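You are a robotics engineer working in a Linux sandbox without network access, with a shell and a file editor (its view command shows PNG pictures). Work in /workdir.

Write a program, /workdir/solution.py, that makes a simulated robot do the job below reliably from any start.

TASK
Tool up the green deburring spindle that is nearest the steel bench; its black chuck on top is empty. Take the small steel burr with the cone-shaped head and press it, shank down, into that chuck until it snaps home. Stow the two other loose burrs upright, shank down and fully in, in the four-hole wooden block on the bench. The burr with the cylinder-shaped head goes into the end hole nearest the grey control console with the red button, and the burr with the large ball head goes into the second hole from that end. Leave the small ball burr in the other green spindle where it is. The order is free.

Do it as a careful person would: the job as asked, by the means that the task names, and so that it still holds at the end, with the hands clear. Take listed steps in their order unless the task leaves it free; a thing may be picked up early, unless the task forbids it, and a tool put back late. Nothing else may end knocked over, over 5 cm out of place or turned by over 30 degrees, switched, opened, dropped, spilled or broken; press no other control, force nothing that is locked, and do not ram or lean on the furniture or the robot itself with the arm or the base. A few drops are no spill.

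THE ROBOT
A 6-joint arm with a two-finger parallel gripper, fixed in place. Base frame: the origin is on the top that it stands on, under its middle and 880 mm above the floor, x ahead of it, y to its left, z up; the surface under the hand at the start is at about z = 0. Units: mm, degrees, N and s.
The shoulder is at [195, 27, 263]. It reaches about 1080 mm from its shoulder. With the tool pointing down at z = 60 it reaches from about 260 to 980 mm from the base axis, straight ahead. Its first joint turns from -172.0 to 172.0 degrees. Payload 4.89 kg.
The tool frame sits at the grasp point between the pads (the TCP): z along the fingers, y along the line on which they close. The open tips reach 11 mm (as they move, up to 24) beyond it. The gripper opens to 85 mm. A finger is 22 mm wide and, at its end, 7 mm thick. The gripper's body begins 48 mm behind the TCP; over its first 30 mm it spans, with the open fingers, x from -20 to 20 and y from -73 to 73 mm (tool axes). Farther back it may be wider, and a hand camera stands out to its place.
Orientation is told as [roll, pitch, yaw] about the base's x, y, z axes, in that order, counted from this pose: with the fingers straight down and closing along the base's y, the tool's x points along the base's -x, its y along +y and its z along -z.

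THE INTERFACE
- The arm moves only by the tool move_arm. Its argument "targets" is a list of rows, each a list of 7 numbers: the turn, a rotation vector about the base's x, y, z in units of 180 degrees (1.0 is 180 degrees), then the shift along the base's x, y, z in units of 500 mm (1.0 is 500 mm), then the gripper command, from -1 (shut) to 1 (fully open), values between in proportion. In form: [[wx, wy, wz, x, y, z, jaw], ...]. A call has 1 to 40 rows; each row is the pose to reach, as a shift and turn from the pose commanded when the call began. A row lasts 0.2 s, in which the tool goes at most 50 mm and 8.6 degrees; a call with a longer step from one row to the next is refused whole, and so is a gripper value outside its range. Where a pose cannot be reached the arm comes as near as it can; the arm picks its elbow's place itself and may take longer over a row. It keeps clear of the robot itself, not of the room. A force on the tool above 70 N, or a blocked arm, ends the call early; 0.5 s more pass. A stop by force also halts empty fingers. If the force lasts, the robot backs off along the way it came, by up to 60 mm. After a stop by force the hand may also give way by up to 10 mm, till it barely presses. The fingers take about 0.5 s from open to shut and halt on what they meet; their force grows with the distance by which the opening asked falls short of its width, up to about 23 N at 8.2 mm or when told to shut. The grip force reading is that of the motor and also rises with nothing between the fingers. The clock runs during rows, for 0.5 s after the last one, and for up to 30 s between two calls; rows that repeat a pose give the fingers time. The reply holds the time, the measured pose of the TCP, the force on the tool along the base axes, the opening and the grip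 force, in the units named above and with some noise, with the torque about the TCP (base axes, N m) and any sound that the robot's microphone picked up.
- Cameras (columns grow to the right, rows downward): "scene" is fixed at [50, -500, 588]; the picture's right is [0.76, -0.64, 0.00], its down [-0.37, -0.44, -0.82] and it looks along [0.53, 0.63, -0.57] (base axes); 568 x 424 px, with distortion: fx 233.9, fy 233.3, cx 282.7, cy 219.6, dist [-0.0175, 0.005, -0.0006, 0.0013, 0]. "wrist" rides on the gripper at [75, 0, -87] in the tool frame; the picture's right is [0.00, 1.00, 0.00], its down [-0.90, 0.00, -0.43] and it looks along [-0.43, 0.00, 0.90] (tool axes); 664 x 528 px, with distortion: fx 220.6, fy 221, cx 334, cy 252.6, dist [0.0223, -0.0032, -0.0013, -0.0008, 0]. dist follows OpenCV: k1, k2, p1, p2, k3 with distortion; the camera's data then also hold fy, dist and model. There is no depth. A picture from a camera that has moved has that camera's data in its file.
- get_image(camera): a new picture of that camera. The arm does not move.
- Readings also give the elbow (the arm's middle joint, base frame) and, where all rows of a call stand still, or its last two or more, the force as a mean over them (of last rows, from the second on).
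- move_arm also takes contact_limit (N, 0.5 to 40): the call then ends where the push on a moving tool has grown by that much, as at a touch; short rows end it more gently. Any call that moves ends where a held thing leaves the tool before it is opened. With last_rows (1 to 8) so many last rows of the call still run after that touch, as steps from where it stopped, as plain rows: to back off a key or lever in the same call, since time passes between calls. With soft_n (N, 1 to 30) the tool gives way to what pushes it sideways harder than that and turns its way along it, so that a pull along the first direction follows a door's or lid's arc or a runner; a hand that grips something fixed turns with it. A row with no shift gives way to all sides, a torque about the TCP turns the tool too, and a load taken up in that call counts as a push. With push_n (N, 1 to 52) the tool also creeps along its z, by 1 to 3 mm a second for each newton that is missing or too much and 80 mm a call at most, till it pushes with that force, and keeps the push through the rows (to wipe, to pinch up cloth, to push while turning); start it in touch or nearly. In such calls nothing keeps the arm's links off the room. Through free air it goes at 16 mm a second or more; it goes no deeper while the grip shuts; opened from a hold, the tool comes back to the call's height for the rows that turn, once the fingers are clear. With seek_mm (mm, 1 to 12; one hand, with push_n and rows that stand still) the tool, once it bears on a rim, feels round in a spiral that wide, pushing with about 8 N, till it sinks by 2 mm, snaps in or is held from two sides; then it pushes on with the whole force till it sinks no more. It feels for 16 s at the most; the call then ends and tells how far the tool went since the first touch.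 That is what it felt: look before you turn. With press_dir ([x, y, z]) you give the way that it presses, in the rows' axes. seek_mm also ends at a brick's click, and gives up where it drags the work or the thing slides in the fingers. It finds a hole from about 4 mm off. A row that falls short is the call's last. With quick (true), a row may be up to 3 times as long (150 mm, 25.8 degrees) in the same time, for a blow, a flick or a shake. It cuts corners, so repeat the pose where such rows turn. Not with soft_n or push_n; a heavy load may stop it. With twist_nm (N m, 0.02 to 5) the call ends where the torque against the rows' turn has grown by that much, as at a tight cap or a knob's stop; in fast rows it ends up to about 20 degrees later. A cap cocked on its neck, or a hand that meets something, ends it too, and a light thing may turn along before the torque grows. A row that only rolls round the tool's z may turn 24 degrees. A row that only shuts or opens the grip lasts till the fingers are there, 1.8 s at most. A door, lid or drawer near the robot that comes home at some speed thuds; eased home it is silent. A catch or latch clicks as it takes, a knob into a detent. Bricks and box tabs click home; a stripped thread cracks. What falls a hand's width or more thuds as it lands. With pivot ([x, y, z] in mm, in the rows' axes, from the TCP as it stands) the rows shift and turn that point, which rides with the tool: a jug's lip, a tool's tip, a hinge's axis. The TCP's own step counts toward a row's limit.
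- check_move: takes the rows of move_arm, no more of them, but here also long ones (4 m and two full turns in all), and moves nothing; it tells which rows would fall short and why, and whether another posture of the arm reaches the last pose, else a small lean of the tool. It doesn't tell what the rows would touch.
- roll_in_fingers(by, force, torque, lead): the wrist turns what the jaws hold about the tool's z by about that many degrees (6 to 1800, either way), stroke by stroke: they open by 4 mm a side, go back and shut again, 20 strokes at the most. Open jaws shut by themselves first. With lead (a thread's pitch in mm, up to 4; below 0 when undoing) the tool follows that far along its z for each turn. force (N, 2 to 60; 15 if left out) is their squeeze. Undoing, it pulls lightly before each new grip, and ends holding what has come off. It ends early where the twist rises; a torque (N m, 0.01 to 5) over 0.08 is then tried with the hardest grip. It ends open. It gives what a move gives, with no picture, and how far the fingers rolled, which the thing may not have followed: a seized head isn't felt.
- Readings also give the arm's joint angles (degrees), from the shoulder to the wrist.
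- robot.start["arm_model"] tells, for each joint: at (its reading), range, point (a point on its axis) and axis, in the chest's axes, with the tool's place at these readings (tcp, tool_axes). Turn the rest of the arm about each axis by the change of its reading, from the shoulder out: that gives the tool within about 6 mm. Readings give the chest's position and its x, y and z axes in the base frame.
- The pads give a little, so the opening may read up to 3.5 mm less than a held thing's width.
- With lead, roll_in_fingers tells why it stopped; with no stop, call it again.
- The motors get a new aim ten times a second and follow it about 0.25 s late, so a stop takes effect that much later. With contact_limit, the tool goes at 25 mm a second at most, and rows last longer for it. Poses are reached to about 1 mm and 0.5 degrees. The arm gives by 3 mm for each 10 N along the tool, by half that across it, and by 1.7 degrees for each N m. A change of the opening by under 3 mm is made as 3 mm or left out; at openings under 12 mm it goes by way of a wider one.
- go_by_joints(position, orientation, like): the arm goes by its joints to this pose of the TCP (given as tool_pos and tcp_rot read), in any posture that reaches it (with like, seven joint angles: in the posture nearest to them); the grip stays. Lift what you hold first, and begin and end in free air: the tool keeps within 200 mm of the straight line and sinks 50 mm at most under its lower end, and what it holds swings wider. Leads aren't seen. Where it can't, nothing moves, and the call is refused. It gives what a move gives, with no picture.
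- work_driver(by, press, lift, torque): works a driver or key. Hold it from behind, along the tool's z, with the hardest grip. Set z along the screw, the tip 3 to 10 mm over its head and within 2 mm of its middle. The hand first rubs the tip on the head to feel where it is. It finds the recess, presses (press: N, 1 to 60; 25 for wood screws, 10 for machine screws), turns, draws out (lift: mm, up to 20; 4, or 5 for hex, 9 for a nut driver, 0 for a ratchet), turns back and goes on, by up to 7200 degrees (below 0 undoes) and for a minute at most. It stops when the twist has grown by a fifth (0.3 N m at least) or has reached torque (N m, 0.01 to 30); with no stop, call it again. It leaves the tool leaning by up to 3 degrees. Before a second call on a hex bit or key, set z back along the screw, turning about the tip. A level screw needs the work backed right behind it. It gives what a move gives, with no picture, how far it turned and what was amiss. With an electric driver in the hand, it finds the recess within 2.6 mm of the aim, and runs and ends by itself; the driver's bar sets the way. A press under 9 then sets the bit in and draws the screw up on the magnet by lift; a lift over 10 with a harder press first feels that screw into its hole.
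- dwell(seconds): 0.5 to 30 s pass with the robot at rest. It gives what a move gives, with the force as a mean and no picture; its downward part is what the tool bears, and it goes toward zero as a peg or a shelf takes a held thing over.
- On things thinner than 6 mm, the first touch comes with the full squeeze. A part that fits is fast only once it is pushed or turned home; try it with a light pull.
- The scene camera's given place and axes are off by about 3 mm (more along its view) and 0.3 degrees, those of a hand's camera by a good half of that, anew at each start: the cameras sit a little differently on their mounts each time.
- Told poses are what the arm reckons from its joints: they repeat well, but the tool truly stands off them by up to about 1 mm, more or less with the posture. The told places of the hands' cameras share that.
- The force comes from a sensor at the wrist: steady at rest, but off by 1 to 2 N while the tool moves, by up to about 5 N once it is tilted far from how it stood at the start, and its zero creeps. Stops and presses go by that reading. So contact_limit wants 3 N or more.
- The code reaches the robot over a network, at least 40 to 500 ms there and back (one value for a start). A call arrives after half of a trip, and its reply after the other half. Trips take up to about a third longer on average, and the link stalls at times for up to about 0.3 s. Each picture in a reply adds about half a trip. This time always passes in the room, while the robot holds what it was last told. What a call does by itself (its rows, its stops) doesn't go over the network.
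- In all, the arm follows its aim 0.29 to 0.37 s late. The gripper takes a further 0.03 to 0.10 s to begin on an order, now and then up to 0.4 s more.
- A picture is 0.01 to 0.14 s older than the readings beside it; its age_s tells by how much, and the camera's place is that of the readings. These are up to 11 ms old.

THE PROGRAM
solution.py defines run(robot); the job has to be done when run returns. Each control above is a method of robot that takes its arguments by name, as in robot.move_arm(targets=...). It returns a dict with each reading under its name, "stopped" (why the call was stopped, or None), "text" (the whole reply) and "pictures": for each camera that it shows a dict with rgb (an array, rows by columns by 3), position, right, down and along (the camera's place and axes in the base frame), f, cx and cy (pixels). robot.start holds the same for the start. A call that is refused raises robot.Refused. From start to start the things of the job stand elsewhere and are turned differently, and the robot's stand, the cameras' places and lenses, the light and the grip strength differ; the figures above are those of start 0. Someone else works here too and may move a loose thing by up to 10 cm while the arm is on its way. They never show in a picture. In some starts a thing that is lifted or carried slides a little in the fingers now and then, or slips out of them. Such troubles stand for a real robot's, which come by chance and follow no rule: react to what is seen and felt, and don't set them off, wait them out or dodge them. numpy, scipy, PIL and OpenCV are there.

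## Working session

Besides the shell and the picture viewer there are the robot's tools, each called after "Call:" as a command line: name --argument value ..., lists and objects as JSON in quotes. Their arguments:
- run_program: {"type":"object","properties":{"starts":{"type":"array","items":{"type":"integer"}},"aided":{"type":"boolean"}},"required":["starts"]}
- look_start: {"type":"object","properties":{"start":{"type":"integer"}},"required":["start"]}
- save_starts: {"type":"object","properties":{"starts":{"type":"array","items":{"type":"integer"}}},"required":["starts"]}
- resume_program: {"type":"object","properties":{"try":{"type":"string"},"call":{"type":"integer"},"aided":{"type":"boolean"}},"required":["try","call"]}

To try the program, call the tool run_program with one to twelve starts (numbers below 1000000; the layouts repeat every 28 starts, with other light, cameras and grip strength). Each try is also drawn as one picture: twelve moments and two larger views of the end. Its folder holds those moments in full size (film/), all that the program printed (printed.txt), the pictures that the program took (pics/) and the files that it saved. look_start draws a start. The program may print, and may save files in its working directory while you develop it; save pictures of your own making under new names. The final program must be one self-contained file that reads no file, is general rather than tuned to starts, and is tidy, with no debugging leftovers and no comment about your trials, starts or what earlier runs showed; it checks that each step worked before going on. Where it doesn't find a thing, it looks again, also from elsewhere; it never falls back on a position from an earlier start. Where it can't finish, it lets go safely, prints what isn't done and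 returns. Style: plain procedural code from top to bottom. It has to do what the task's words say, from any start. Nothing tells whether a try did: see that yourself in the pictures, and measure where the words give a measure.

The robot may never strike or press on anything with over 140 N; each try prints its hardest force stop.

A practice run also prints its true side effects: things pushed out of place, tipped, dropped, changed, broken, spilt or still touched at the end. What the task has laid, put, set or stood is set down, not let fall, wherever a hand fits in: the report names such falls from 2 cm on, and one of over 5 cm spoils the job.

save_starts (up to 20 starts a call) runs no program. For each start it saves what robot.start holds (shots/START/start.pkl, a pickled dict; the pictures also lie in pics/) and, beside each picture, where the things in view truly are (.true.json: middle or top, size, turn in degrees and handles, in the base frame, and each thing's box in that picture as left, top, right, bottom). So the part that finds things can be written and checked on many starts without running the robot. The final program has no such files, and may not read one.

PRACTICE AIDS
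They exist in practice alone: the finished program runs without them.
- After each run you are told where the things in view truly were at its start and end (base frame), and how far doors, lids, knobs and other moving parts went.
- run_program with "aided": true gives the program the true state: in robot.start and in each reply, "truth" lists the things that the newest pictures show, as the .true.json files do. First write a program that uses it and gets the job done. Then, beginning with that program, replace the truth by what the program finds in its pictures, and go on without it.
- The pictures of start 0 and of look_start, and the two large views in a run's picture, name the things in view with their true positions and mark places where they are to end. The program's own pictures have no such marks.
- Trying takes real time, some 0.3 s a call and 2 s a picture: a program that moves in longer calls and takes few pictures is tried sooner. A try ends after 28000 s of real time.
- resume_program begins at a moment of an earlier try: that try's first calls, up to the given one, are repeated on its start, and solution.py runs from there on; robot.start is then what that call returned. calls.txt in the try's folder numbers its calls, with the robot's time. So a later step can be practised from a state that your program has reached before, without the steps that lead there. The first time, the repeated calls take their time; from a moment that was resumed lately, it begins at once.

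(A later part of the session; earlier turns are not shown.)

```bash
cd /workdir && wc -l src/*.py && cat src/a_head.py src/b_pic.py src/c_fit.py
```

```text
  135 src/a_head.py
  102 src/b_pic.py
  140 src/c_fit.py
  225 src/d_room.py
  134 src/e_move.py
  245 src/f_find.py
  282 src/g_burr.py
  274 src/h_pick.py
  189 src/i_place.py
  209 src/j_main.py
 1935 total
"""Press the cone burr into the near spindle and stow the two other burrs in the block.

Lengths are in mm, angles in degrees and forces in N. Places are in the robot's base frame
unless they are called "tool" or "cell" places. A burr is told by its tip (the end of its
shank) and its axis (from the tip to the head).
"""
from contextlib import suppress
from heapq import heappop, heappush
from itertools import product
from types import SimpleNamespace as Record

import cv2
import numpy as np
from scipy.optimize import least_squares
from scipy.spatial.transform import Rotation

UP = np.array([0.0, 0.0, 1.0])
FINGERS_DOWN = np.diag([-1.0, 1.0, -1.0])
CAMERA_IN_TOOL = np.array([75.0, 0.0, -87.7])
# The robot's plate and the room under it as boxes, and the place of the mast on the plate.
PLATE = (-122, -220, 75), (150, 125, 100)
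PEDESTAL = (-82, -180, -10), (110, 85, 75)
MAST = (-90, -170)

# The shank and the head of each burr as rows of (distance from the tip, radius).
BALL_ARC = np.radians(np.arange(30, 181, 15))
SHAPES = {
    "cone": (np.array([[0, 3], [32, 3.0]]),
             np.array([[32, 3.6], [34, 5.6], [40, 4.2], [46, 2.1], [50, 0.1]])),
    "cylinder": (np.array([[0, 3], [32, 3.0]]), np.array([[32, 4.2], [33, 5], [48, 5.0]])),
    "ball": (np.array([[0, 3], [34, 3.0]]),
             np.c_[39 - 5.9 * np.cos(BALL_ARC), 0.05 + 5.8 * np.sin(BALL_ARC)]),
}
LENGTH = {"cone": 50.0, "cylinder": 48.0, "ball": 45.0}
GRIP_AT = {"cone": 34.0, "cylinder": 40.0, "ball": 39.0}
HEAD_RADIUS = {"cone": 5.5, "cylinder": 5.0, "ball": 5.7}

# The block, whose middle on the bench is the origin of the cell frame.
# The cell's y runs along the block, away from the console; holes count from the console.
BLOCK_TOP = 28.0
BLOCK_SIDE = 20.0
BENCH_EDGE = 100.0
HOLE_DEPTH = 20.0
HOLE_RADIUS = 3.5
HOLE_Y = (-54.0, -18.0, 18.0, 54.0)
GOAL_HOLE = {"cylinder": 0, "ball": 1}
CHUCK_TOP = 281.6
CHUCK_DEPTH = 17.2
BORE_RADIUS = 3.0
OPEN = 24.0
TILT = 14.0
BEST_SLANT = 18.0
# Leans of the hand and shifts along the pads with which a lying burr may be gripped.
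LOW_GRIPS = (0, 0), (0, -5), (0, 5), (-15, 0), (15, 0), (-30, 0), (30, 0), (-45, 0), (45, 0)
# Shifts (across and along it), sways and swivels of a held burr that pictures are searched for.
SMALL_SLIPS = ((0, 0),), (0, -5, 5, -10, 10), (0, -5, 5, -10, 10)
LARGE_SLIPS = (((0, 0), (0, -3), (0, 3), (0, -7), (0, 7), (0, -11), (5, 0), (-5, 0), (9, -3), (-9, -3)),
               (0, -9, 9, -18, 18), (0, -8, 8, -16, 16, -25, 25, -35, 35))
# How far a burr may be from a guess at it: three shifts and two swivels.
LYING, STANDING = (4, 2, 0.3, 4, 0.3), (2, 2, 0.3, 0.2, 0.2)
ANYHOW, ROUGHLY = (4, 2.5, 2.5, 6, 6), (6, 3, 3.5, 7, 9)
# Open cell places through which the hand is led.
WAYPOINTS = ((-40, 30, 110), (-100, -20, 110), (30, 60, 130), (-30, 30, 340), (60, 110, 370))
# Cell places of the camera, with its yaw, from which the bench is searched for a burr.
STATIONS = ((-130, 10, 300, 180), (-210, -150, 260, 0), (-110, 0, 300, -90), (-40, 30, 300, 90),
            (-20, 20, 250, -30), (-260, -20, 230, 180), (-150, -30, 200, 0), (-220, -320, 250, 0),
            (40, 110, 220, -90), (-20, 120, 350, 120), (-280, -120, 300, -140))


class Stuck(Exception):
    """A step that cannot be carried out."""


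class Lost(Stuck):
    """The burr is not in the fingers, or not where it was thought to be."""


# ---------------------------------------------------------------- geometry

def unit(v):
    return np.asarray(v, float) / (np.linalg.norm(v, axis=-1, keepdims=True) + 1e-12)


def norm(v):
    return float(np.linalg.norm(v))


def turn(degrees):
    return Rotation.from_rotvec(degrees, degrees=True).as_matrix()


def turn_between(a, b):
    across = np.cross(a, b)
    return turn(unit(across) * np.degrees(np.arctan2(norm(across), a @ b)))


def angle_between(a, b):
    return float(np.degrees(np.arccos(np.clip(unit(a) @ unit(b), -1, 1))))


def heading(degrees):
    return np.array([np.cos(np.radians(degrees)), np.sin(np.radians(degrees)), 0.0])


def bearing(v):
    return float(np.degrees(np.arctan2(v[1], v[0])))


def wrap(degrees):
    return (degrees + 180) % 360 - 180


def attitude(yaw, lean=0.0):
    """Tool axes for a yaw; a positive lean lowers the camera's side of the hand."""
    return turn([0, 0, yaw]) @ turn([0, -lean, 0]) @ FINGERS_DOWN


def box_corners(low, high):
    return np.array([[x, y, z] for x in (low[0], high[0]) for y in (low[1], high[1])
                     for z in (low[2], high[2])], float)


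def box_distance(points, low, high):
    """How far points lie outside boxes (below zero: inside)."""
    x, y, z = (np.maximum(np.asarray(low)[..., i] - points[..., i],
                          points[..., i] - np.asarray(high)[..., i]) for i in range(3))
    inside = np.minimum(np.maximum(np.maximum(x, y), z), 0)
    return np.sqrt(np.maximum(x, 0) ** 2 + np.maximum(y, 0) ** 2 + np.maximum(z, 0) ** 2) + inside


def segment_distance(points, a, b):
    share = np.clip((points - a) @ (b - a) / ((b - a) @ (b - a)), 0, 1)
    return np.linalg.norm(points - a - share[..., None] * (b - a), axis=-1)


# ---------------------------------------------------------------- pictures

def finger_reach(width):
    """How far the fingertips lie beyond the TCP at this opening."""
    return 23.8 - 13.0 * ((width - 12) / 73.0) ** 2


def make_view(picture, pos=None, rot=None, width=None):
    """A picture with its camera; for the wrist camera also the hand's pose and opening."""
    rgb = np.asarray(picture["rgb"])
    view = Record(rgb=rgb, grey=cv2.GaussianBlur(rgb.astype(np.float32).mean(2), (0, 0), 0.5),
                  origin=np.array(picture["position"], float),
                  axes=np.array([picture["right"], picture["down"], picture["along"]], float),
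                  focal=np.array([picture["f"], picture.get("fy", picture["f"])], float),
                  centre=np.array([picture["cx"], picture["cy"]], float),
                  dist=np.array(picture.get("dist", np.zeros(5)), float),
                  pos=pos, rot=rot, free=np.ones(rgb.shape[:2], np.uint8))
    view.told = view.origin, view.axes
    view.width = width
    if pos is not None:
        mask_hand(view)
    return view


def mount_camera(view, offset):
    """Correct a wrist view by the camera's offset on its mount: a shift and a turn."""
    origin, axes = view.told
    view.origin, view.axes = origin + offset[:3] @ axes, turn(offset[3:]) @ axes


def mask_hand(view):
    """Mark where the picture is not hidden by the hand itself."""
    half, reach = view.width / 2, finger_reach(view.width)
    view.free[:] = 1
    view.free[380:] = 0
    for side in (-1, 1):
        pad = box_corners((-11, side * half, reach - 38), (11, side * (half + 7), reach))
        back = box_corners((-11, side * (half + 6), reach - 45), (11, side * (half + 15), reach - 3))
        link = np.vstack([box_corners((-19, side * (half + 1), reach - 60),
                                      (19, side * (half + 30), reach - 42)),
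                          box_corners((-19, side * 10, -62), (19, side * 72, -55))])
        for part in (pad, back, link):
            hull = cv2.convexHull(project(view, view.pos + part @ view.rot.T).astype(np.float32))
            cv2.fillConvexPoly(view.free, np.round(hull * 8).astype(np.int32), 0, shift=3)
    view.free = cv2.erode(view.free, np.ones((3, 3), np.uint8))


def project(view, points):
    local = (np.asarray(points, float) - view.origin) @ view.axes.T
    depth = np.maximum(local[..., 2], 1e-3)
    x, y = np.clip(local[..., 0] / depth, -2.2, 2.2), np.clip(local[..., 1] / depth, -2.2, 2.2)
    k1, k2, p1, p2, k3 = view.dist
    r = x * x + y * y
    gain = 1 + r * (k1 + r * (k2 + r * k3))
    bent = np.stack([x * gain + 2 * p1 * x * y + p2 * (r + 2 * x * x),
                     y * gain + 2 * p2 * x * y + p1 * (r + 2 * y * y)], -1)
    return bent * view.focal + view.centre


def rays(view, pixels):
    matrix = np.array([[view.focal[0], 0, view.centre[0]], [0, view.focal[1], view.centre[1]],
                       [0, 0, 1]])
    flat = cv2.undistortPoints(np.array(pixels, float).reshape(-1, 1, 2), matrix, view.dist)[:, 0]
    return unit(np.c_[flat, np.ones(len(flat))] @ view.axes)


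def on_level(view, pixels, z):
    """Where the rays through these pixels meet the level z."""
    way = rays(view, pixels)
    return view.origin + way * ((z - view.origin[2]) / np.minimum(way[:, 2], -1e-3))[:, None]


def pixels_per_mm(view, point):
    return view.focal[0] / max((point - view.origin) @ view.axes[2], 1.0)


def sample(image, pixels, how=cv2.INTER_LINEAR):
    spots = np.asarray(pixels, np.float32)
    rows = spots.reshape(-1, spots.shape[-2], 2)
    return cv2.remap(image, rows, None, how).reshape(spots.shape[:-1] + image.shape[2:])


def in_sight(view, pixels):
    return sample(view.free, pixels, cv2.INTER_NEAREST) > 0


def disc(size):
    return cv2.getStructuringElement(cv2.MORPH_ELLIPSE, (size, size))


def blobs(mask, least):
    """The pixels (column, row) of each patch of a mask, the largest patch first."""
    count, labels, stats, _ = cv2.connectedComponentsWithStats(mask.astype(np.uint8))
    found = []
    for index in sorted(range(1, count), key=lambda i: -stats[i, 4]):
        left, top, wide, high, area = stats[index]
        if area >= least:
            patch = labels[top:top + high, left:left + wide] == index
            found.append(np.argwhere(patch)[:, ::-1] + [left, top])
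    return found


# ---------------------------------------------------------------- fitting a burr's outline

def burr_outline(view, kind, tip, axis, floor=None):
    """Points on the burr's outline in a view, with their outward normals in the picture.

    Points below the level floor (inside a hole) and points behind the hand are left out.
    """
    side = unit(np.cross(axis, view.origin - tip))
    around = np.linspace(0, 2 * np.pi, 24, endpoint=False)[:, None]
    ring = np.cos(around) * side + np.sin(around) * np.cross(side, axis)
    loops = []
    for part in SHAPES[kind]:
        solid = (tip + part[:, 0, None, None] * axis + part[:, 1, None, None] * ring).reshape(-1, 3)
        flat = project(view, solid)
        order = cv2.convexHull(flat.astype(np.float32), returnPoints=False)[:, 0]
        order = np.r_[order, order[0]]
        edge = np.diff(flat[order], axis=0)
        loops.append((solid[order], flat[order], unit(edge[:, ::-1] * [1, -1]),
                      np.r_[0, np.cumsum(np.linalg.norm(edge, axis=1))]))
    points, normals = [], []
    for (solid, _, outward, run), (_, other, other_outward, _) in zip(loops, loops[::-1]):
        marks = np.linspace(0, run[-1], int(np.clip(run[-1] / 1.2, 12, 90)), endpoint=False)
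        spots = np.stack([np.interp(marks, run, solid[:, i]) for i in range(3)], 1)
        flat = project(view, spots)
        keep = (flat @ other_outward.T - (other[:-1] * other_outward).sum(1)).max(1) > 0.8
        keep &= in_sight(view, flat)
        if floor is not None:
            keep &= spots[:, 2] > floor
        points.append(spots[keep])
        normals.append(outward[np.clip(np.searchsorted(run, marks, "right") - 1,
                                       0, len(outward) - 1)][keep])
    return np.vstack(points), np.vstack(normals)


def edge_strength(view, pixels, normals):
    """The relative rise of brightness across these pixels, along the normals."""
    inner = sample(view.grey, pixels - 0.8 * normals)
    outer = sample(view.grey, pixels + 0.8 * normals)
    return (outer - inner) / (outer + inner + 30), outer - inner


def find_edges(view, pixels, normals, reach):
    """For each pixel, how far along its normal the best dark-to-light edge lies, and its worth."""
    steps = np.arange(-reach - 0.5, reach + 0.6, 0.25)
    strength, rise = edge_strength(view, pixels[:, None] + steps[:, None] * normals[:, None],
                                   normals[:, None])
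    peak = np.zeros_like(rise, bool)
    peak[:, 2:-2] = (rise[:, 2:-2] >= rise[:, 1:-3]) & (rise[:, 2:-2] > rise[:, 3:-1])
    merit = np.where(peak, np.tanh(strength / 0.15), 0) * np.exp(-0.5 * (steps / reach) ** 2)
    best = np.clip(merit.argmax(1), 2, len(steps) - 3)
    rows = np.arange(len(pixels))
    before, here, after = (rise[rows, best + i] for i in (-2, 0, 2))
    fine = np.clip(0.25 * (after - before) / np.maximum(2 * here - before - after, 1e-3), -0.2, 0.2)
    worth = np.clip((strength[rows, best] - 0.02) / 0.06, 0, 1) * (merit.max(1) > 0)
    return steps[best] + fine, worth


def pixel_slopes(view, points, pose_of, numbers):
    """How these points of a burr move in a view with each of the numbers that give its pose."""
    tip, axis = pose_of(numbers)
    along = ((points - tip) @ axis)[:, None]
    nudged = [points + (new_tip - tip) + along * (new_axis - axis)
              for new_tip, new_axis in map(pose_of, numbers + 0.05 * np.eye(len(numbers)))]
    return (project(view, nudged) - project(view, points)) / 0.05


def scout(views, kind, pose_of, spread):
    """Search by ever narrower chance trials for the pose whose outline lies best on edges."""
    chance, numbers, scatter = np.random.default_rng(0), np.zeros(len(spread)), np.diag(spread) ** 2
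    for _ in range(4):
        trials, merit = chance.multivariate_normal(0 * numbers, scatter, 700), np.zeros(700)
        for view in views:
            points, normals = (part[::2] for part in burr_outline(view, kind, *pose_of(numbers)))
            if len(points) > 6:
                moves = np.tensordot(trials, pixel_slopes(view, points, pose_of, numbers), 1)
                strength, _ = edge_strength(view, project(view, points) + moves, normals)
                merit += np.tanh(strength / 0.15).mean(1)
        best = trials[np.argsort(-merit)[:20]]
        numbers, scatter = numbers + best[0], np.cov(best.T) + 0.02 * scatter
    return pose_of(numbers)


def fit_burr(views, kind, pose_of, spread, floor=None, reaches=(3, 2, 1.5, 1, 1)):
    """Fit a burr to the edges in the views.

    pose_of maps numbers, which are expected to be zero within spread, to a tip and an axis.
    Gives the burr with its support: the share of its outline that lies on an edge.
    """
    spread = np.r_[spread, 0.25]
    numbers = np.zeros(len(spread))
    supports, size = np.zeros(len(views)), 0
    for stage, reach in enumerate((*reaches, 1.0)):
        pose, slopes, gaps, worths = pose_of(numbers[:-1]), [], [], []
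        for index, view in enumerate(views):
            points, normals = burr_outline(view, kind, *pose, floor)
            if len(points) < 12:
                continue
            pixels = project(view, points)
            gap, worth = find_edges(view, pixels + numbers[-1] * normals, normals, reach)
            if stage == len(reaches):
                supports[index], size = np.mean(worth * np.exp(-0.5 * (gap / 0.55) ** 2)), len(gap)
                continue
            moves = (pixel_slopes(view, points, pose_of, numbers[:-1]) * normals).sum(2)
            slopes.append(np.c_[moves.T, np.ones(len(points))])
            gaps.append(gap)
            worths.append(worth)
        if not gaps:
            break
        slope, gap, worth = np.vstack(slopes), np.concatenate(gaps), np.concatenate(worths)
        change = np.zeros(len(spread))
        for scale in (reach, reach / 2, reach / 3):
            weight = 2 * worth / (1 + ((gap - slope @ change) / scale) ** 2) ** 2
            change = np.linalg.solve((slope.T * weight) @ slope + np.diag(spread ** -2),
                                     (slope.T * weight) @ gap - numbers / spread ** 2)
        numbers += change
    tip, axis = pose_of(numbers[:-1])
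    return Record(kind=kind, tip=tip, axis=axis, floor=floor, numbers=numbers[:-1], size=size,
                  support=float(np.sort(supports)[-3:].mean()) if views else 0.0, supports=supports)


def free_pose(kind, tip, axis, frame):
    """A pose_of for fit_burr: shifts of the head along a frame's axes, then two swivels."""
    head = tip + GRIP_AT[kind] * axis
    first = unit(frame[:, 1] - (frame[:, 1] @ axis) * axis)
    second = np.cross(first, axis)

    def pose_of(numbers):
        way = unit(axis + np.tan(np.radians(numbers[3])) * first
                   + np.tan(np.radians(numbers[4])) * second)
        return head + frame @ numbers[:3] - GRIP_AT[kind] * way, way
    return pose_of


def fit_widely(views, burr, spread):
    """Fit a burr whose pose is known only roughly."""
    frame = turn([0, 0, bearing(burr.axis)])
    pose = scout(views, burr.kind, free_pose(burr.kind, burr.tip, burr.axis, frame), spread)
    return fit_burr(views, burr.kind, free_pose(burr.kind, *pose, frame), spread, reaches=(1.5, 1, 1))
```

```bash
cd /workdir && cat src/d_room.py src/e_move.py src/f_find.py
```

```text
# ---------------------------------------------------------------- the arm and the room

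def measure_arm(model, chest):
    """The arm's link lengths from its model."""
    points, across = np.array(model["point"], float), np.array(model["axis"][1], float)
    links = np.diff(np.vstack([points, model["tcp"]]), axis=0)
    flat = np.linalg.norm(links - np.outer(links @ across, across), axis=1)
    wrist = np.array(model["tool_axes"][2], float)
    return Record(root=points[0] + chest, upper=flat[2], fore=flat[3],
                  shoulder_out=(points[1] - points[0]) @ across,
                  fore_out=(points[4] - points[0]) @ across,
                  wrist_out=(points[5] - points[0]) @ across,
                  wrist=norm(links[5] - (links[5] @ wrist) * wrist),
                  tool=(links[5] + links[6]) @ wrist)


def wrist_frame(arm, pos, along):
    """The wrist's middle, the axis of the arm's bending joints and that of the fifth joint."""
    middle = pos - arm.tool * along
    out = middle - arm.root
    swing = np.degrees(np.arcsin(min(arm.wrist_out / max(norm(out[:2]), 1.0), 1.0)))
    across = heading(bearing(out) - swing + 90)
    return middle, across, unit(np.cross(across, along))


def wrist_roll(arm, pos, rot):
    """The angle of the last joint in this pose."""
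    fifth = wrist_frame(arm, pos, rot[:, 2])[2]
    return float(np.degrees(np.arctan2(np.cross(fifth, rot[:, 0]) @ rot[:, 2], fifth @ rot[:, 0])))


def arm_balls(arm, pos, rot):
    """Balls (middles, radii) that cover the wrist and the arm, and the room left in the joints."""
    along = rot[:, 2]
    middle, across, fifth = wrist_frame(arm, pos, along)
    second = middle + arm.wrist * fifth
    first = second - (arm.wrist_out - arm.fore_out) * across
    hub = arm.root + arm.fore_out * across
    span = min(norm(first - hub), arm.upper + arm.fore - 1)
    way = unit(first - hub)
    run = (span ** 2 + arm.upper ** 2 - arm.fore ** 2) / (2 * span)
    elbow = hub + run * way + np.sqrt(max(arm.upper ** 2 - run ** 2, 0)) * np.cross(way, across)
    out = (arm.shoulder_out - arm.fore_out) * across
    links = [(pos - 135 * along, middle - 15 * along, 40, 7), (middle, second + 15 * fifth, 42, 6),
             (second, first - 15 * across, 42, 7), (first, elbow, 46, 12),
             (elbow + out, hub + out, 62, 12), (elbow, elbow + out, 53, 5)]
    middles = np.vstack([np.linspace(a, b, count) for a, b, _, count in links])
    radii = np.concatenate([np.full(count, radius) for _, _, radius, count in links])
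    room = min(norm((middle - arm.root)[:2]) - 190, span - 156,
               (arm.upper + arm.fore - 40 - norm(first - hub)) / 2,
               66 - abs(angle_between(across, along) - 90), 170 - abs(wrist_roll(arm, pos, rot)) + 6)
    return middles, radii, room, (hub + out, elbow + out)


def hand_boxes(width):
    """The hand as boxes in the tool frame; the first four are the fingers' ends."""
    half, reach = width / 2, finger_reach(width)
    right = [((-11, half, reach - 38), (11, half + 6.5, reach)),
             ((-11, half + 6.5, reach - 38), (11, half + 12.5, reach - 6)),
             ((-17, half, reach - 70), (17, half + 23, reach - 36))]
    for share in np.linspace(0, 1, 5):
        y = half + 25 + share * (40 - 0.38 * width)
        z = reach - 46 - share * 38
        right.append(((-17, 0, z - 16), (17, y, z)))
    boxes = []
    for low, high in right:
        boxes += [(low, high), ((low[0], -high[1], low[2]), (high[0], -low[1], high[2]))]
    boxes += [((-20, -52, -100), (20, 52, -48)), ((-36, -22, -135), (36, 22, -97)),
              ((-58, -22, -126), (-36, 22, -77)), ((60, -17, -120), (101, 17, -82)),
              ((36, -9, -131), (75, 9, -103))]
    return np.array(boxes, float)


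def hand_shape(job, width):
    """The hand's boxes, points on their edges, and which of those lie on the fingers' ends."""
    width = round(width)
    if width not in job.hands:
        boxes, points, ends = hand_boxes(width), [], []
        for index, (low, high) in enumerate(boxes):
            counts = np.ceil((high - low) / 12).astype(int) + 1
            grid = np.indices(counts).reshape(3, -1).T
            grid = grid[((grid == 0) | (grid == counts - 1)).sum(1) >= 2]
            points.append(low + grid / (counts - 1) * (high - low))
            ends.append(np.full(len(grid), index < 4))
        job.hands[width] = boxes, np.vstack(points), np.concatenate(ends)
    return job.hands[width]


def to_cell(job, points):
    return (points - job.origin) @ job.frame


def from_cell(job, points):
    return job.origin + np.asarray(points, float) @ job.frame.T


def hole_mouth(job, index):
    return from_cell(job, [0, HOLE_Y[index], BLOCK_TOP])


def burr_balls(burr):
    """Balls (middles, radii) that cover a burr."""
    along = np.arange(3, LENGTH[burr.kind] - 3, 3.0)
    radii = np.where(along > 31, HEAD_RADIUS[burr.kind] + 0.5, 3.0)
    return burr.tip + along[:, None] * burr.axis, radii


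def column_gap(job, points):
    return segment_distance(points, job.arm.root * [1, 1, 0], job.arm.root) - 85


def mast_gap(points):
    return np.linalg.norm(points[:, :2] - MAST, axis=1) - 56


def furniture_gap(job, points):
    """How far each point is from the furniture and the robot's stand, less the berth they get."""
    low, high, berth = map(np.array, zip(*job.furniture.values()))
    cell = box_distance(to_cell(job, points)[:, None], low, high) - berth
    stand = box_distance(points[:, None], *zip(PLATE, PEDESTAL)) - 6
    return np.minimum(cell.min(1), stand.min(1))


def clearance(job, pos, rot, width, ignore=None, carried=None):
    """The least room to spare around the hand, the arm and a carried burr in this pose."""
    boxes, points, ends = hand_shape(job, width)
    points = pos + points @ rot.T
    middles, radii, room, upper_arm = arm_balls(job.arm, pos, rot)
    arm_gaps = furniture_gap(job, middles) - radii
    gaps = [room, furniture_gap(job, points).min(), points[~ends, 2].min() - 3,
            arm_gaps[:7].min() - 2, arm_gaps[7:].min() - 10, (middles[:, 2] - radii).min() - 20,
            column_gap(job, points[::3]).min() - 15,
            (column_gap(job, middles[:32]) - radii[:32]).min() - 26,
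            mast_gap(points[::3]).min(), (mast_gap(middles) - radii).min(),
            (box_distance(middles, *PLATE) - radii).min() - 22,
            segment_distance(points[::5], *upper_arm).min() - 80,
            (segment_distance(middles[:13], *upper_arm) - radii[:13]).min() - 70]
    others = [burr_balls(burr) for kind, burr in job.burrs.items() if kind != ignore]
    for spots, sizes in others:
        hand_gaps = box_distance(((spots - pos) @ rot)[:, None], boxes[:, 0], boxes[:, 1]).min(1)
        gaps += [(hand_gaps - sizes).min() - 1.5,
                 (np.linalg.norm(middles - spots[-1], axis=1) - radii).min() - 15]
    if carried is not None:
        spots, sizes = burr_balls(carried)
        spots = pos + spots @ rot.T
        gaps += [(furniture_gap(job, spots) - sizes).min() - 3, (spots[:, 2] - sizes).min() - 3]
        gaps += [np.linalg.norm(spots[:, None] - other, axis=2).min() - 16 for other, _ in others]
    return float(min(gaps))


def between(job, start, end, share):
    """A pose on the way between two; the last joint turns evenly, so it stays in its range."""
    pos = start[0] + share * (end[0] - start[0])
    swing = Rotation.from_matrix(turn_between(start[1][:, 2], end[1][:, 2])).as_rotvec(degrees=True)
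    along = turn(share * swing) @ start[1][:, 2]
    rolls = [wrist_roll(job.arm, *pose) for pose in (start, end)]
    x = turn(along * (rolls[0] + share * (rolls[1] - rolls[0]))) @ wrist_frame(job.arm, pos, along)[2]
    return pos, np.column_stack([x, np.cross(along, x), along])


def way_length(job, start, end, stride, twist):
    """How many even steps, of this stride and twist at the most, lead from one pose to the other."""
    poses = [start] + [between(job, start, end, share) for share in np.arange(1, 9) / 8]
    twists = Rotation.from_matrix([b[1] @ a[1].T for a, b in zip(poses, poses[1:])]).magnitude()
    return max(norm(end[0] - start[0]) / stride, 8 * np.degrees(twists.max()) / twist)


def pose_distance(a, b):
    return norm(a[0] - b[0]) + 200 * Rotation.from_matrix(a[1] @ b[1].T).magnitude()


def via_poses(job, ends):
    """Poses by which a route between these ends may lead."""
    poses = []
    for pos, rot in ends:
        upright = turn_between(rot[:, 2], -UP) @ rot
        outward = 70 * unit((pos - job.arm.root) * [1, 1, 0])
        poses += [(pos + shift, rot) for shift in (40 * UP, -60 * rot[:, 2], outward + 60 * UP)]
        poses += [(pos - back * rot[:, 2] * [1, 1, 0] + 90 * UP, upright) for back in (0, 200)]
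        poses.append((np.r_[pos[:2], max(pos[2], 370)], upright))
        poses += [(from_cell(job, place), way) for place in WAYPOINTS for way in (upright, rot)]
    return poses


def scattered_poses(ends):
    """More poses for a route, strewn around its ends."""
    chance = np.random.default_rng(0)
    return [(pos + chance.normal(0.4 * UP, 1) * spread, turn(chance.normal(0, spread / 4, 3)) @ rot)
            for pos, rot in ends for spread in np.linspace(10, 90, 120)]


def plan_route(job, goal):
    """A short route to the goal that keeps clear of everything, the more so far from its ends."""
    start = job.pos, job.rot
    ends = [(pose, clearance(job, *pose, job.width, carried=job.held)) for pose in (start, goal)]
    if ends[1][1] < -4:
        raise Stuck("no room for the hand where it is to go")
    stops = [start, goal, *via_poses(job, (start, goal))]

    def is_clear(pose):
        wanted = min(margin, *(room - slack + 0.06 * pose_distance(pose, end) for end, room in ends))
        return clearance(job, *pose, job.width, carried=job.held) >= wanted

    def is_open(a, b):
        shares = np.linspace(1, 0, int(way_length(job, a, b, 10, 5)) + 1, endpoint=False)
        return all(is_clear(between(job, a, b, share)) for share in [*shares[::5], *shares])
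    for margin, slack in ((10, 1), (4, 2.5), (0, 3), (-1, 3)):
        if margin < 0:
            stops += scattered_poses((start, goal))
        unseen = {index for index, pose in enumerate(stops) if is_clear(pose)}
        frontier = [(0.0, 0.0, [0])]
        while frontier:
            _, cost, route = heappop(frontier)
            here = stops[route[-1]]
            if route[-1] not in unseen or len(route) > 1 and not is_open(stops[route[-2]], here):
                continue
            if route[-1] == 1:
                return [stops[index] for index in route[1:]]
            unseen.remove(route[-1])
            for index in unseen:
                further = cost + 40 + pose_distance(here, stops[index])
                heappush(frontier, (further + pose_distance(stops[index], goal), further, route + [index]))
    raise Stuck("no clear way for the arm")


# ---------------------------------------------------------------- moving and looking

def take_readings(job, reply):
    job.pos = np.array(reply["tool_pos"], float)
    job.rot = Rotation.from_euler("xyz", reply["tcp_rot"], degrees=True).as_matrix() @ FINGERS_DOWN
    job.width = float(reply["gripper_width"])
    job.force = np.array(reply["wrist_force"], float)
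    job.snapped = job.snapped or "snap" in reply["text"]
    job.stopped = reply["stopped"]


def rows_for(job, poses):
    """Rows of move_arm for these poses, counted from the pose last commanded."""
    return [[*(Rotation.from_matrix(rot @ job.aim[1].T).as_rotvec() / np.pi).tolist(),
             *((pos - job.aim[0]) / 500).tolist(), job.opening / 42.5 - 1] for pos, rot in poses]


def send(job, poses, **options):
    """Run through poses, one to a row. Tells whether the arm was stopped on the way."""
    while poses:
        count = 1
        while (count < min(len(poses), 40)
               and Rotation.from_matrix(poses[count][1] @ job.aim[1].T).magnitude() < 2.8):
            count += 1
        take_readings(job, job.robot.move_arm(targets=rows_for(job, poses[:count]), **options))
        job.aim = (job.pos, job.rot) if job.stopped else poses[count - 1]
        if job.held and (job.width < 2.5 or "left" in (job.stopped or "")):
            kind, job.last_seen, job.held = job.held.kind, held_tip(job) * [1, 1, 0], None
            raise Lost(f"the {kind} burr slipped out of the fingers")
        if job.stopped:
            return True
        poses = poses[count:]
    return False


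def glide(job, route, stride=30.0):
    """Go through the route's poses in free air, starting and ending each leg gently."""
    poses, start = [], job.aim
    for end in route:
        length = way_length(job, start, end, stride, 5)
        if length > 0.003:
            count = int(np.ceil(1.4 * length)) + (length > 0.2)
            steps = np.linspace(0, 1, count + 1)[1:]
            poses += [between(job, start, end, share)
                      for share in steps - 0.35 * np.sin(2 * np.pi * steps) / (2 * np.pi)]
            start = end
    if send(job, poses + [route[-1]]):
        raise Stuck(f"the arm was stopped: {job.stopped}")
    short = norm(job.pos - job.aim[0])
    if short > 1.2:
        job.aim = job.pos, job.rot
    if short > 8:
        raise Stuck("the arm did not reach its goal")


def travel(job, pos, rot):
    """Go to a pose by a clear route."""
    glide(job, plan_route(job, (pos, rot)), 22.0 if job.held else 32.0)


def land(job, pos, rot, point, within=0.4):
    """Bring a point of the tool to its place; the joints stick, so each try starts from aside."""
    goal = pos + rot @ point
    for attempt in range(4):
        aside = [(pos + 3 * heading(100 * attempt) + 2 * UP, rot)] * bool(attempt)
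        glide(job, aside + [(pos, rot)], 10.0)
        miss = goal - job.pos - job.rot @ point
        if norm(miss[:2]) < within:
            return
        pos = job.aim[0] + 0.5 * miss


def feel(job, shift, limit=3.0, stride=1.5):
    """Shift the tool until it touches something. Tells whether it did."""
    (pos, rot), way = job.aim, unit(shift)
    shares = np.linspace(0, 1, int(np.ceil(norm(shift) / stride)) + 1)[1:]
    touched = send(job, [(pos + shift * share, rot) for share in shares], contact_limit=limit)
    if touched:
        job.aim = pos + ((job.pos - pos) @ way) * way, rot
    return touched


def nudge(job, shift):
    """A small shift, after which the force is read at rest."""
    send(job, [(job.aim[0] + shift, job.aim[1])] * 3)


def force_at_rest(job):
    nudge(job, 0)
    return job.force


def settle(job, upward):
    """Step down until the upward force on the tool has reached this reading."""
    for _ in range(14):
        if job.force[2] < upward:
            nudge(job, -0.4 * UP)


def set_jaws(job, opening):
    if opening != job.opening:
        job.opening = float(opening)
        send(job, [job.aim] * 4)


def look(job):
    """A wrist picture from where the arm stands."""
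    view = make_view(job.robot.get_image(camera="wrist")["pictures"]["wrist"],
                     job.pos, job.rot, job.width)
    mount_camera(view, job.mount)
    return view


def go_and_look(job, pos, rot):
    """A picture from this pose, between the fully opened fingers; none if the way is barred."""
    try:
        travel(job, pos, rot)
    except Stuck:
        return []
    set_jaws(job, 85)
    return [look(job)]


def look_from(job, place, yaw):
    """A picture with the camera at this place, or a little higher, and near this yaw."""
    for rise in (0, 30, 70, 120, 200):
        for swing in (0, 15, -15, 30, -30, 50, -50, 75, -75, 110, -110):
            rot = attitude(yaw + swing)
            pos = place + rise * UP - rot @ CAMERA_IN_TOOL
            if clearance(job, pos, rot, 85) > 10:
                return go_and_look(job, pos, rot)
    return []


# ---------------------------------------------------------------- finding the fixed things

def colour_mask(view, low, high, vivid, bright):
    """Pixels of this range of hues, once the picture's greys have been made neutral."""
    if not hasattr(view, "hsv"):
        rgb = cv2.GaussianBlur(view.rgb.astype(np.float32), (0, 0), 0.6)
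        greys = (view.grey > np.percentile(view.grey, 60)) & (np.ptp(rgb, axis=2) < 0.25 * view.grey)
        white = np.median(rgb[greys], axis=0) if greys.any() else np.full(3, 160, np.float32)
        view.hsv = cv2.cvtColor(rgb / white, cv2.COLOR_RGB2HSV)
    hue, saturation, value = np.moveaxis(view.hsv, 2, 0)
    return ((hue - low) % 360 < high - low) & (saturation > vivid) & (value > bright) & (view.free > 0)


def block_guesses(view):
    """Wooden patches of about the block's size, as (middle, bearing), the likeliest first."""
    wood = cv2.morphologyEx(colour_mask(view, 18, 44, 0.3, 0.4).astype(np.uint8),
                            cv2.MORPH_CLOSE, np.ones((3, 3), np.uint8))
    guesses = []
    for pixels in blobs(wood, 60):
        spots = on_level(view, pixels, BLOCK_TOP - 4)[:, :2]
        middle, sizes, slant = cv2.minAreaRect(spots.astype(np.float32))
        if 220 < norm(middle) < 620 and 85 < max(sizes) < 210 and 25 < min(sizes) < 100:
            misfit = abs(max(sizes) - 153) + abs(min(sizes) - 48)
            guesses.append((misfit, np.array([*middle, 0.0]), slant + 90 * (sizes[1] > sizes[0])))
    return [guess[1:] for guess in sorted(guesses, key=lambda guess: guess[0])]


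def hole_merit(view, middles, rim=5.6):
    """How much each place looks like a dark hole of about 7 mm in a lighter, level face."""
    ring = np.array([heading(degrees) for degrees in range(0, 360, 30)])
    inside = sample(view.grey, project(view, middles[:, None] + 1.4 * ring[::2])).mean(1)
    pixels = project(view, middles[:, None] + rim * ring)
    around = np.sort(sample(view.grey, pixels), axis=1)[:, 1]
    return (around - inside) / (around + inside + 10) * in_sight(view, pixels).all(1)


def level_grid(reach, step):
    marks = np.arange(-reach, reach + step / 2, step)
    return np.array([[x, y, 0.0] for x in marks for y in marks])


def find_hole(view, guess, reach, radius):
    """The middle of the open hole within reach of the guess, on the guess's level, or None."""
    middles = guess + level_grid(reach, 0.5)
    merit = hole_merit(view, middles)
    if merit.max() < 0.15:
        return None
    middle, grown = middles[merit.argmax()], 0.0
    ring = np.array([heading(degrees) for degrees in range(0, 360, 12)])
    for search in (2, 1.2, 1):
        points = middle + (radius + grown) * ring
        pixels = project(view, points)
        along = project(view, points + 0.1 * np.cross(UP, ring)) - pixels
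        normals = unit(along[:, ::-1] * [1, -1])
        normals *= np.sign((normals * (pixels - pixels.mean(0))).sum(1))[:, None]
        gap, worth = find_edges(view, pixels, normals, search)
        slope = np.array([((project(view, points + 0.1 * way) - pixels) * normals).sum(1) / 0.1
                          for way in (*np.eye(3)[:2], ring)]).T
        change = np.linalg.solve((slope.T * worth) @ slope + 0.1 * np.eye(3), (slope.T * worth) @ gap)
        middle, grown = middle + [*change[:2], 0], grown + change[2]
    if worth.mean() < 0.8 or np.sqrt(np.mean((gap - slope @ change) ** 2)) > 0.4 or abs(grown) > 0.9:
        return None
    return middle


def set_cell(job, origin, along):
    job.origin = np.array([origin[0], origin[1], 0.0])
    job.frame = turn([0, 0, along - 90])


def high_look(job, place, yaw):
    """A picture from above all the furniture, with the hand as near over a place as it can be."""
    def clear_of_robot(point):
        out = point - job.arm.root
        way = heading(np.clip(bearing(out), -80, 75))
        return job.arm.root * [1, 1, 0] + np.clip(norm(out[:2]), 400, 750) * way + 400 * UP
    pos = clear_of_robot(place)
    ahead = bearing(pos - job.arm.root) - 20
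    goal = pos, attitude(ahead + np.clip(wrap(yaw - ahead), -150, 150))
    halfway = between(job, job.aim, goal, 0.5)
    with suppress(Stuck):
        glide(job, [(clear_of_robot(halfway[0]), halfway[1]), goal], 40.0)
    return look(job)


def find_block(job, views):
    """Find the block from above; views are added to as the search goes on."""
    tried = []
    for sweep in range(9):
        for middle, along in [guess for view in views[::-1] for guess in block_guesses(view)]:
            if any(norm(middle - other) < 40 for other in tried):
                continue
            tried.append(middle)
            views.append(high_look(job, middle + 40 * unit(middle), bearing(middle)))
            for seen, along in block_guesses(views[-1]):
                if norm(seen - middle) < 120:
                    return seen, along
        # Look around from where the hand is, then from farther to the robot's right.
        out = job.pos - job.arm.root
        place = job.pos if sweep % 3 < 2 else job.arm.root + 400 * heading(max(bearing(out) - 35, -80))
        views.append(high_look(job, place, bearing(out) - 20 + (110, -110, 0)[sweep % 3]))
        views.append(make_view(job.robot.get_image(camera="scene")["pictures"]["scene"]))
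    raise Stuck("the wooden block was not found")


def red_buttons(view, middle):
    """Red buttons on a yellow collar, as places on the console's level, near the block."""
    collar = cv2.dilate(colour_mask(view, 42, 66, 0.45, 0.5).astype(np.uint8), np.ones((7, 7), np.uint8))
    places = [on_level(view, pixels.mean(0), 255.0)[0]
              for pixels in blobs(colour_mask(view, -20, 12, 0.35, 0.5), 20)
              if collar[pixels[:, 1], pixels[:, 0]].sum() > 4]
    return [place for place in places if 300 < norm((place - middle)[:2]) < 600]


def green_spindles(view):
    """Places of olive green bodies with black bellows on top."""
    places = []
    for pixels in blobs(colour_mask(view, 72, 120, 0.2, 0.15), 40):
        place = on_level(view, pixels.mean(0), 62.0)[0]
        area = len(pixels) / pixels_per_mm(view, place) ** 2
        top = project(view, place * [1, 1, 0] + level_grid(15, 15) + 135 * UP)
        dark = np.median(sample(view.hsv[..., 2], top))
        if 700 < area < 14000 and dark < 0.4 and in_sight(view, top).all():
            places.append(place * [1, 1, 0])
    return places


def survey_cell(job, views):
    """Find the block, the console's end of it and the spindle that is nearest the bench."""
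    middle, along = find_block(job, views)
    for shift in (None, 130, -130, 260, -260):
        if shift is not None:
            across = along + 90 * np.sign(heading(along + 90) @ middle)
            views.append(high_look(job, middle + shift * heading(along) + 30 * heading(across), across))
        buttons = [place for view in views for place in red_buttons(view, middle)
                   if abs((place - middle) @ heading(along + 90)) < 130]
        spindles = [place for view in views for place in green_spindles(view)
                    if norm(place - middle) < 480]
        if buttons and len(spindles) > 1:
            break
    if not buttons:
        raise Stuck("the console with the red button was not found")
    button = np.median(buttons, axis=0)
    set_cell(job, middle, along + 180 * ((button - middle) @ heading(along) > 0))
    job.furniture = {"block": ((-21, -76, 0), (21, 76, BLOCK_TOP + 1), 1.0),
                     "console": ((-35, -530, 0), (96, -104, 222), 4.0),
                     "switches": ((-66, -395, 92), (-35, -130, 128), 5.0),
                     "lamps": ((-47, -395, 157), (-35, -130, 183), 4.0),
                     "keys": ((-62, -490, 28), (-36, -440, 190), 8.0),
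                     "button": ((-5, -480, 220), (65, -390, 270), 15.0),
                     "spindle frame": ((BENCH_EDGE, 70, 0), (900, 480, 25), 4.0),
                     "fence": ((60, 450, 0), (1500, 1500, 2000), 20.0)}
    job.spindle = np.median(spindles, axis=0) if spindles else None
    if spindles:
        mark_spindle(job, job.spindle, 25.0)
    mark_tray(job, views)


def mark_spindle(job, place, doubt):
    x, y, _ = to_cell(job, place)
    job.furniture["spindle"] = ((x - 75, y - 48, 0), (x + 48, y + 48, 160), doubt + 5)
    job.furniture["nose"] = ((x - 17, y - 17, 0), (x + 17, y + 17, CHUCK_TOP - 17), doubt + 2)
    job.furniture["chuck"] = ((x - 9, y - 9, 0), (x + 9, y + 9, CHUCK_TOP), doubt)


def mark_tray(job, views):
    """Keep clear of the green tray, as far as its rim is seen to reach."""
    corners = []
    for view in views:
        for pixels in blobs(colour_mask(view, 120, 165, 0.2, 0.3), 2500)[:1]:
            spots = to_cell(job, on_level(view, pixels, 40.0))
            eye = to_cell(job, view.origin)
            corners.append((np.percentile(spots[:, :2], 99.7, axis=0), eye[:2]))
    if corners:
        near = np.max([np.where(corner > eye, corner, corner - 0.1 * (eye - corner))
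                       for corner, eye in corners], axis=0)
        x, y = near
        job.furniture.update({"tray's side": ((x - 14, y - 410, 0), (x, y, 42), 4.0),
                              "tray's end": ((x - 270, y - 16, 0), (x, y, 42), 4.0),
                              "tray's floor": ((x - 270, y - 410, 0), (x, y, 8), 4.0),
                              "tray's load": ((x - 270, y - 410, 0), (x - 15, y - 190, 60), 4.0)})


def locate_holes(job):
    """Fix the block by its holes, seen from several sides, and with it the camera's mounting."""
    yaw = bearing(job.frame[:, 0])
    views = look_from(job, from_cell(job, [-50, 25, 200]), yaw)
    places = np.array([[0, y, BLOCK_TOP] for y in HOLE_Y])
    shifts, best = level_grid(14, 1.0), (0.0,)
    for swing in np.arange(-7, 7.5, 0.7) if views else ():
        holes = from_cell(job, places @ turn([0, 0, swing]).T)
        merit = np.sort([hole_merit(views[0], hole + shifts) for hole in holes], axis=0)[1:].mean(0)
        best = max(best, (merit.max(), swing, merit.argmax()))
    if best[0] < 0.1:
        raise Stuck("the block's holes were not found")
    set_cell(job, job.origin + shifts[best[2]], yaw + 90 + best[1])
    for place, swing in (((60, 15), 180), ((0, 85), -90), ((-15, 10), 0), ((-80, 10), 0)):
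        views += look_from(job, from_cell(job, [*place, 185]), yaw + swing)
    sightings = [(view, index, project(view, hole)) for view in views for index in range(4)
                 for hole in [find_hole(view, hole_mouth(job, index), 4, HOLE_RADIUS)]
                 if hole is not None]
    if len(sightings) < 6:
        raise Stuck("the block's holes were not seen well enough")
    origin, along = job.origin, bearing(job.frame[:, 1])

    def misfit(numbers):
        set_cell(job, origin[:2] + numbers[6:8], along + numbers[8])
        for view in views:
            mount_camera(view, numbers[:6])
        misses = [project(view, hole_mouth(job, index)) - pixel for view, index, pixel in sightings]
        return np.r_[np.ravel(misses) / 0.25, numbers[:3] / 1.5, numbers[3:6] / 0.15]
    numbers = least_squares(misfit, np.zeros(9), loss="soft_l1", f_scale=2.0).x
    misfit(numbers)
    job.mount = numbers[:6]
    return views


def locate_chuck(job):
    """Find the open bore of the spindle's chuck; gives its mouth."""
    if job.spindle is None:
        raise Stuck("the green spindle was not found")
    yaw = chuck_yaw(job)
    guess, views = job.spindle + CHUCK_TOP * UP, []
    for places in (((-60, 30, 170), (-30, -35, 170)), ((-90, -20, 200), (-10, 20, 190))):
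        for place in places:
            views += look_from(job, guess + turn([0, 0, yaw]) @ place, yaw)
        middles = guess + level_grid(50, 1.0)
        merit = np.sort([hole_merit(view, middles) for view in views], axis=0)[-2]
        if merit.max() > 0.15:
            mouth = middles[merit.argmax()]
            mark_spindle(job, mouth, 2.0)
            found = [find_hole(view, mouth, 2, BORE_RADIUS)
                     for place in ((-45, 0, 130), (-15, 0, 130))
                     for view in look_from(job, mouth + turn([0, 0, yaw]) @ place, yaw)]
            found = [hole for hole in found if hole is not None]
            if found:
                return np.mean(found, axis=0)
    raise Stuck("the open bore of the chuck was not found")


def chuck_yaw(job):
    """The yaw at the chuck: the camera looks past it at the bare bench."""
    return bearing(job.origin - job.spindle) - 30 * np.sign(to_cell(job, job.spindle)[1])
```

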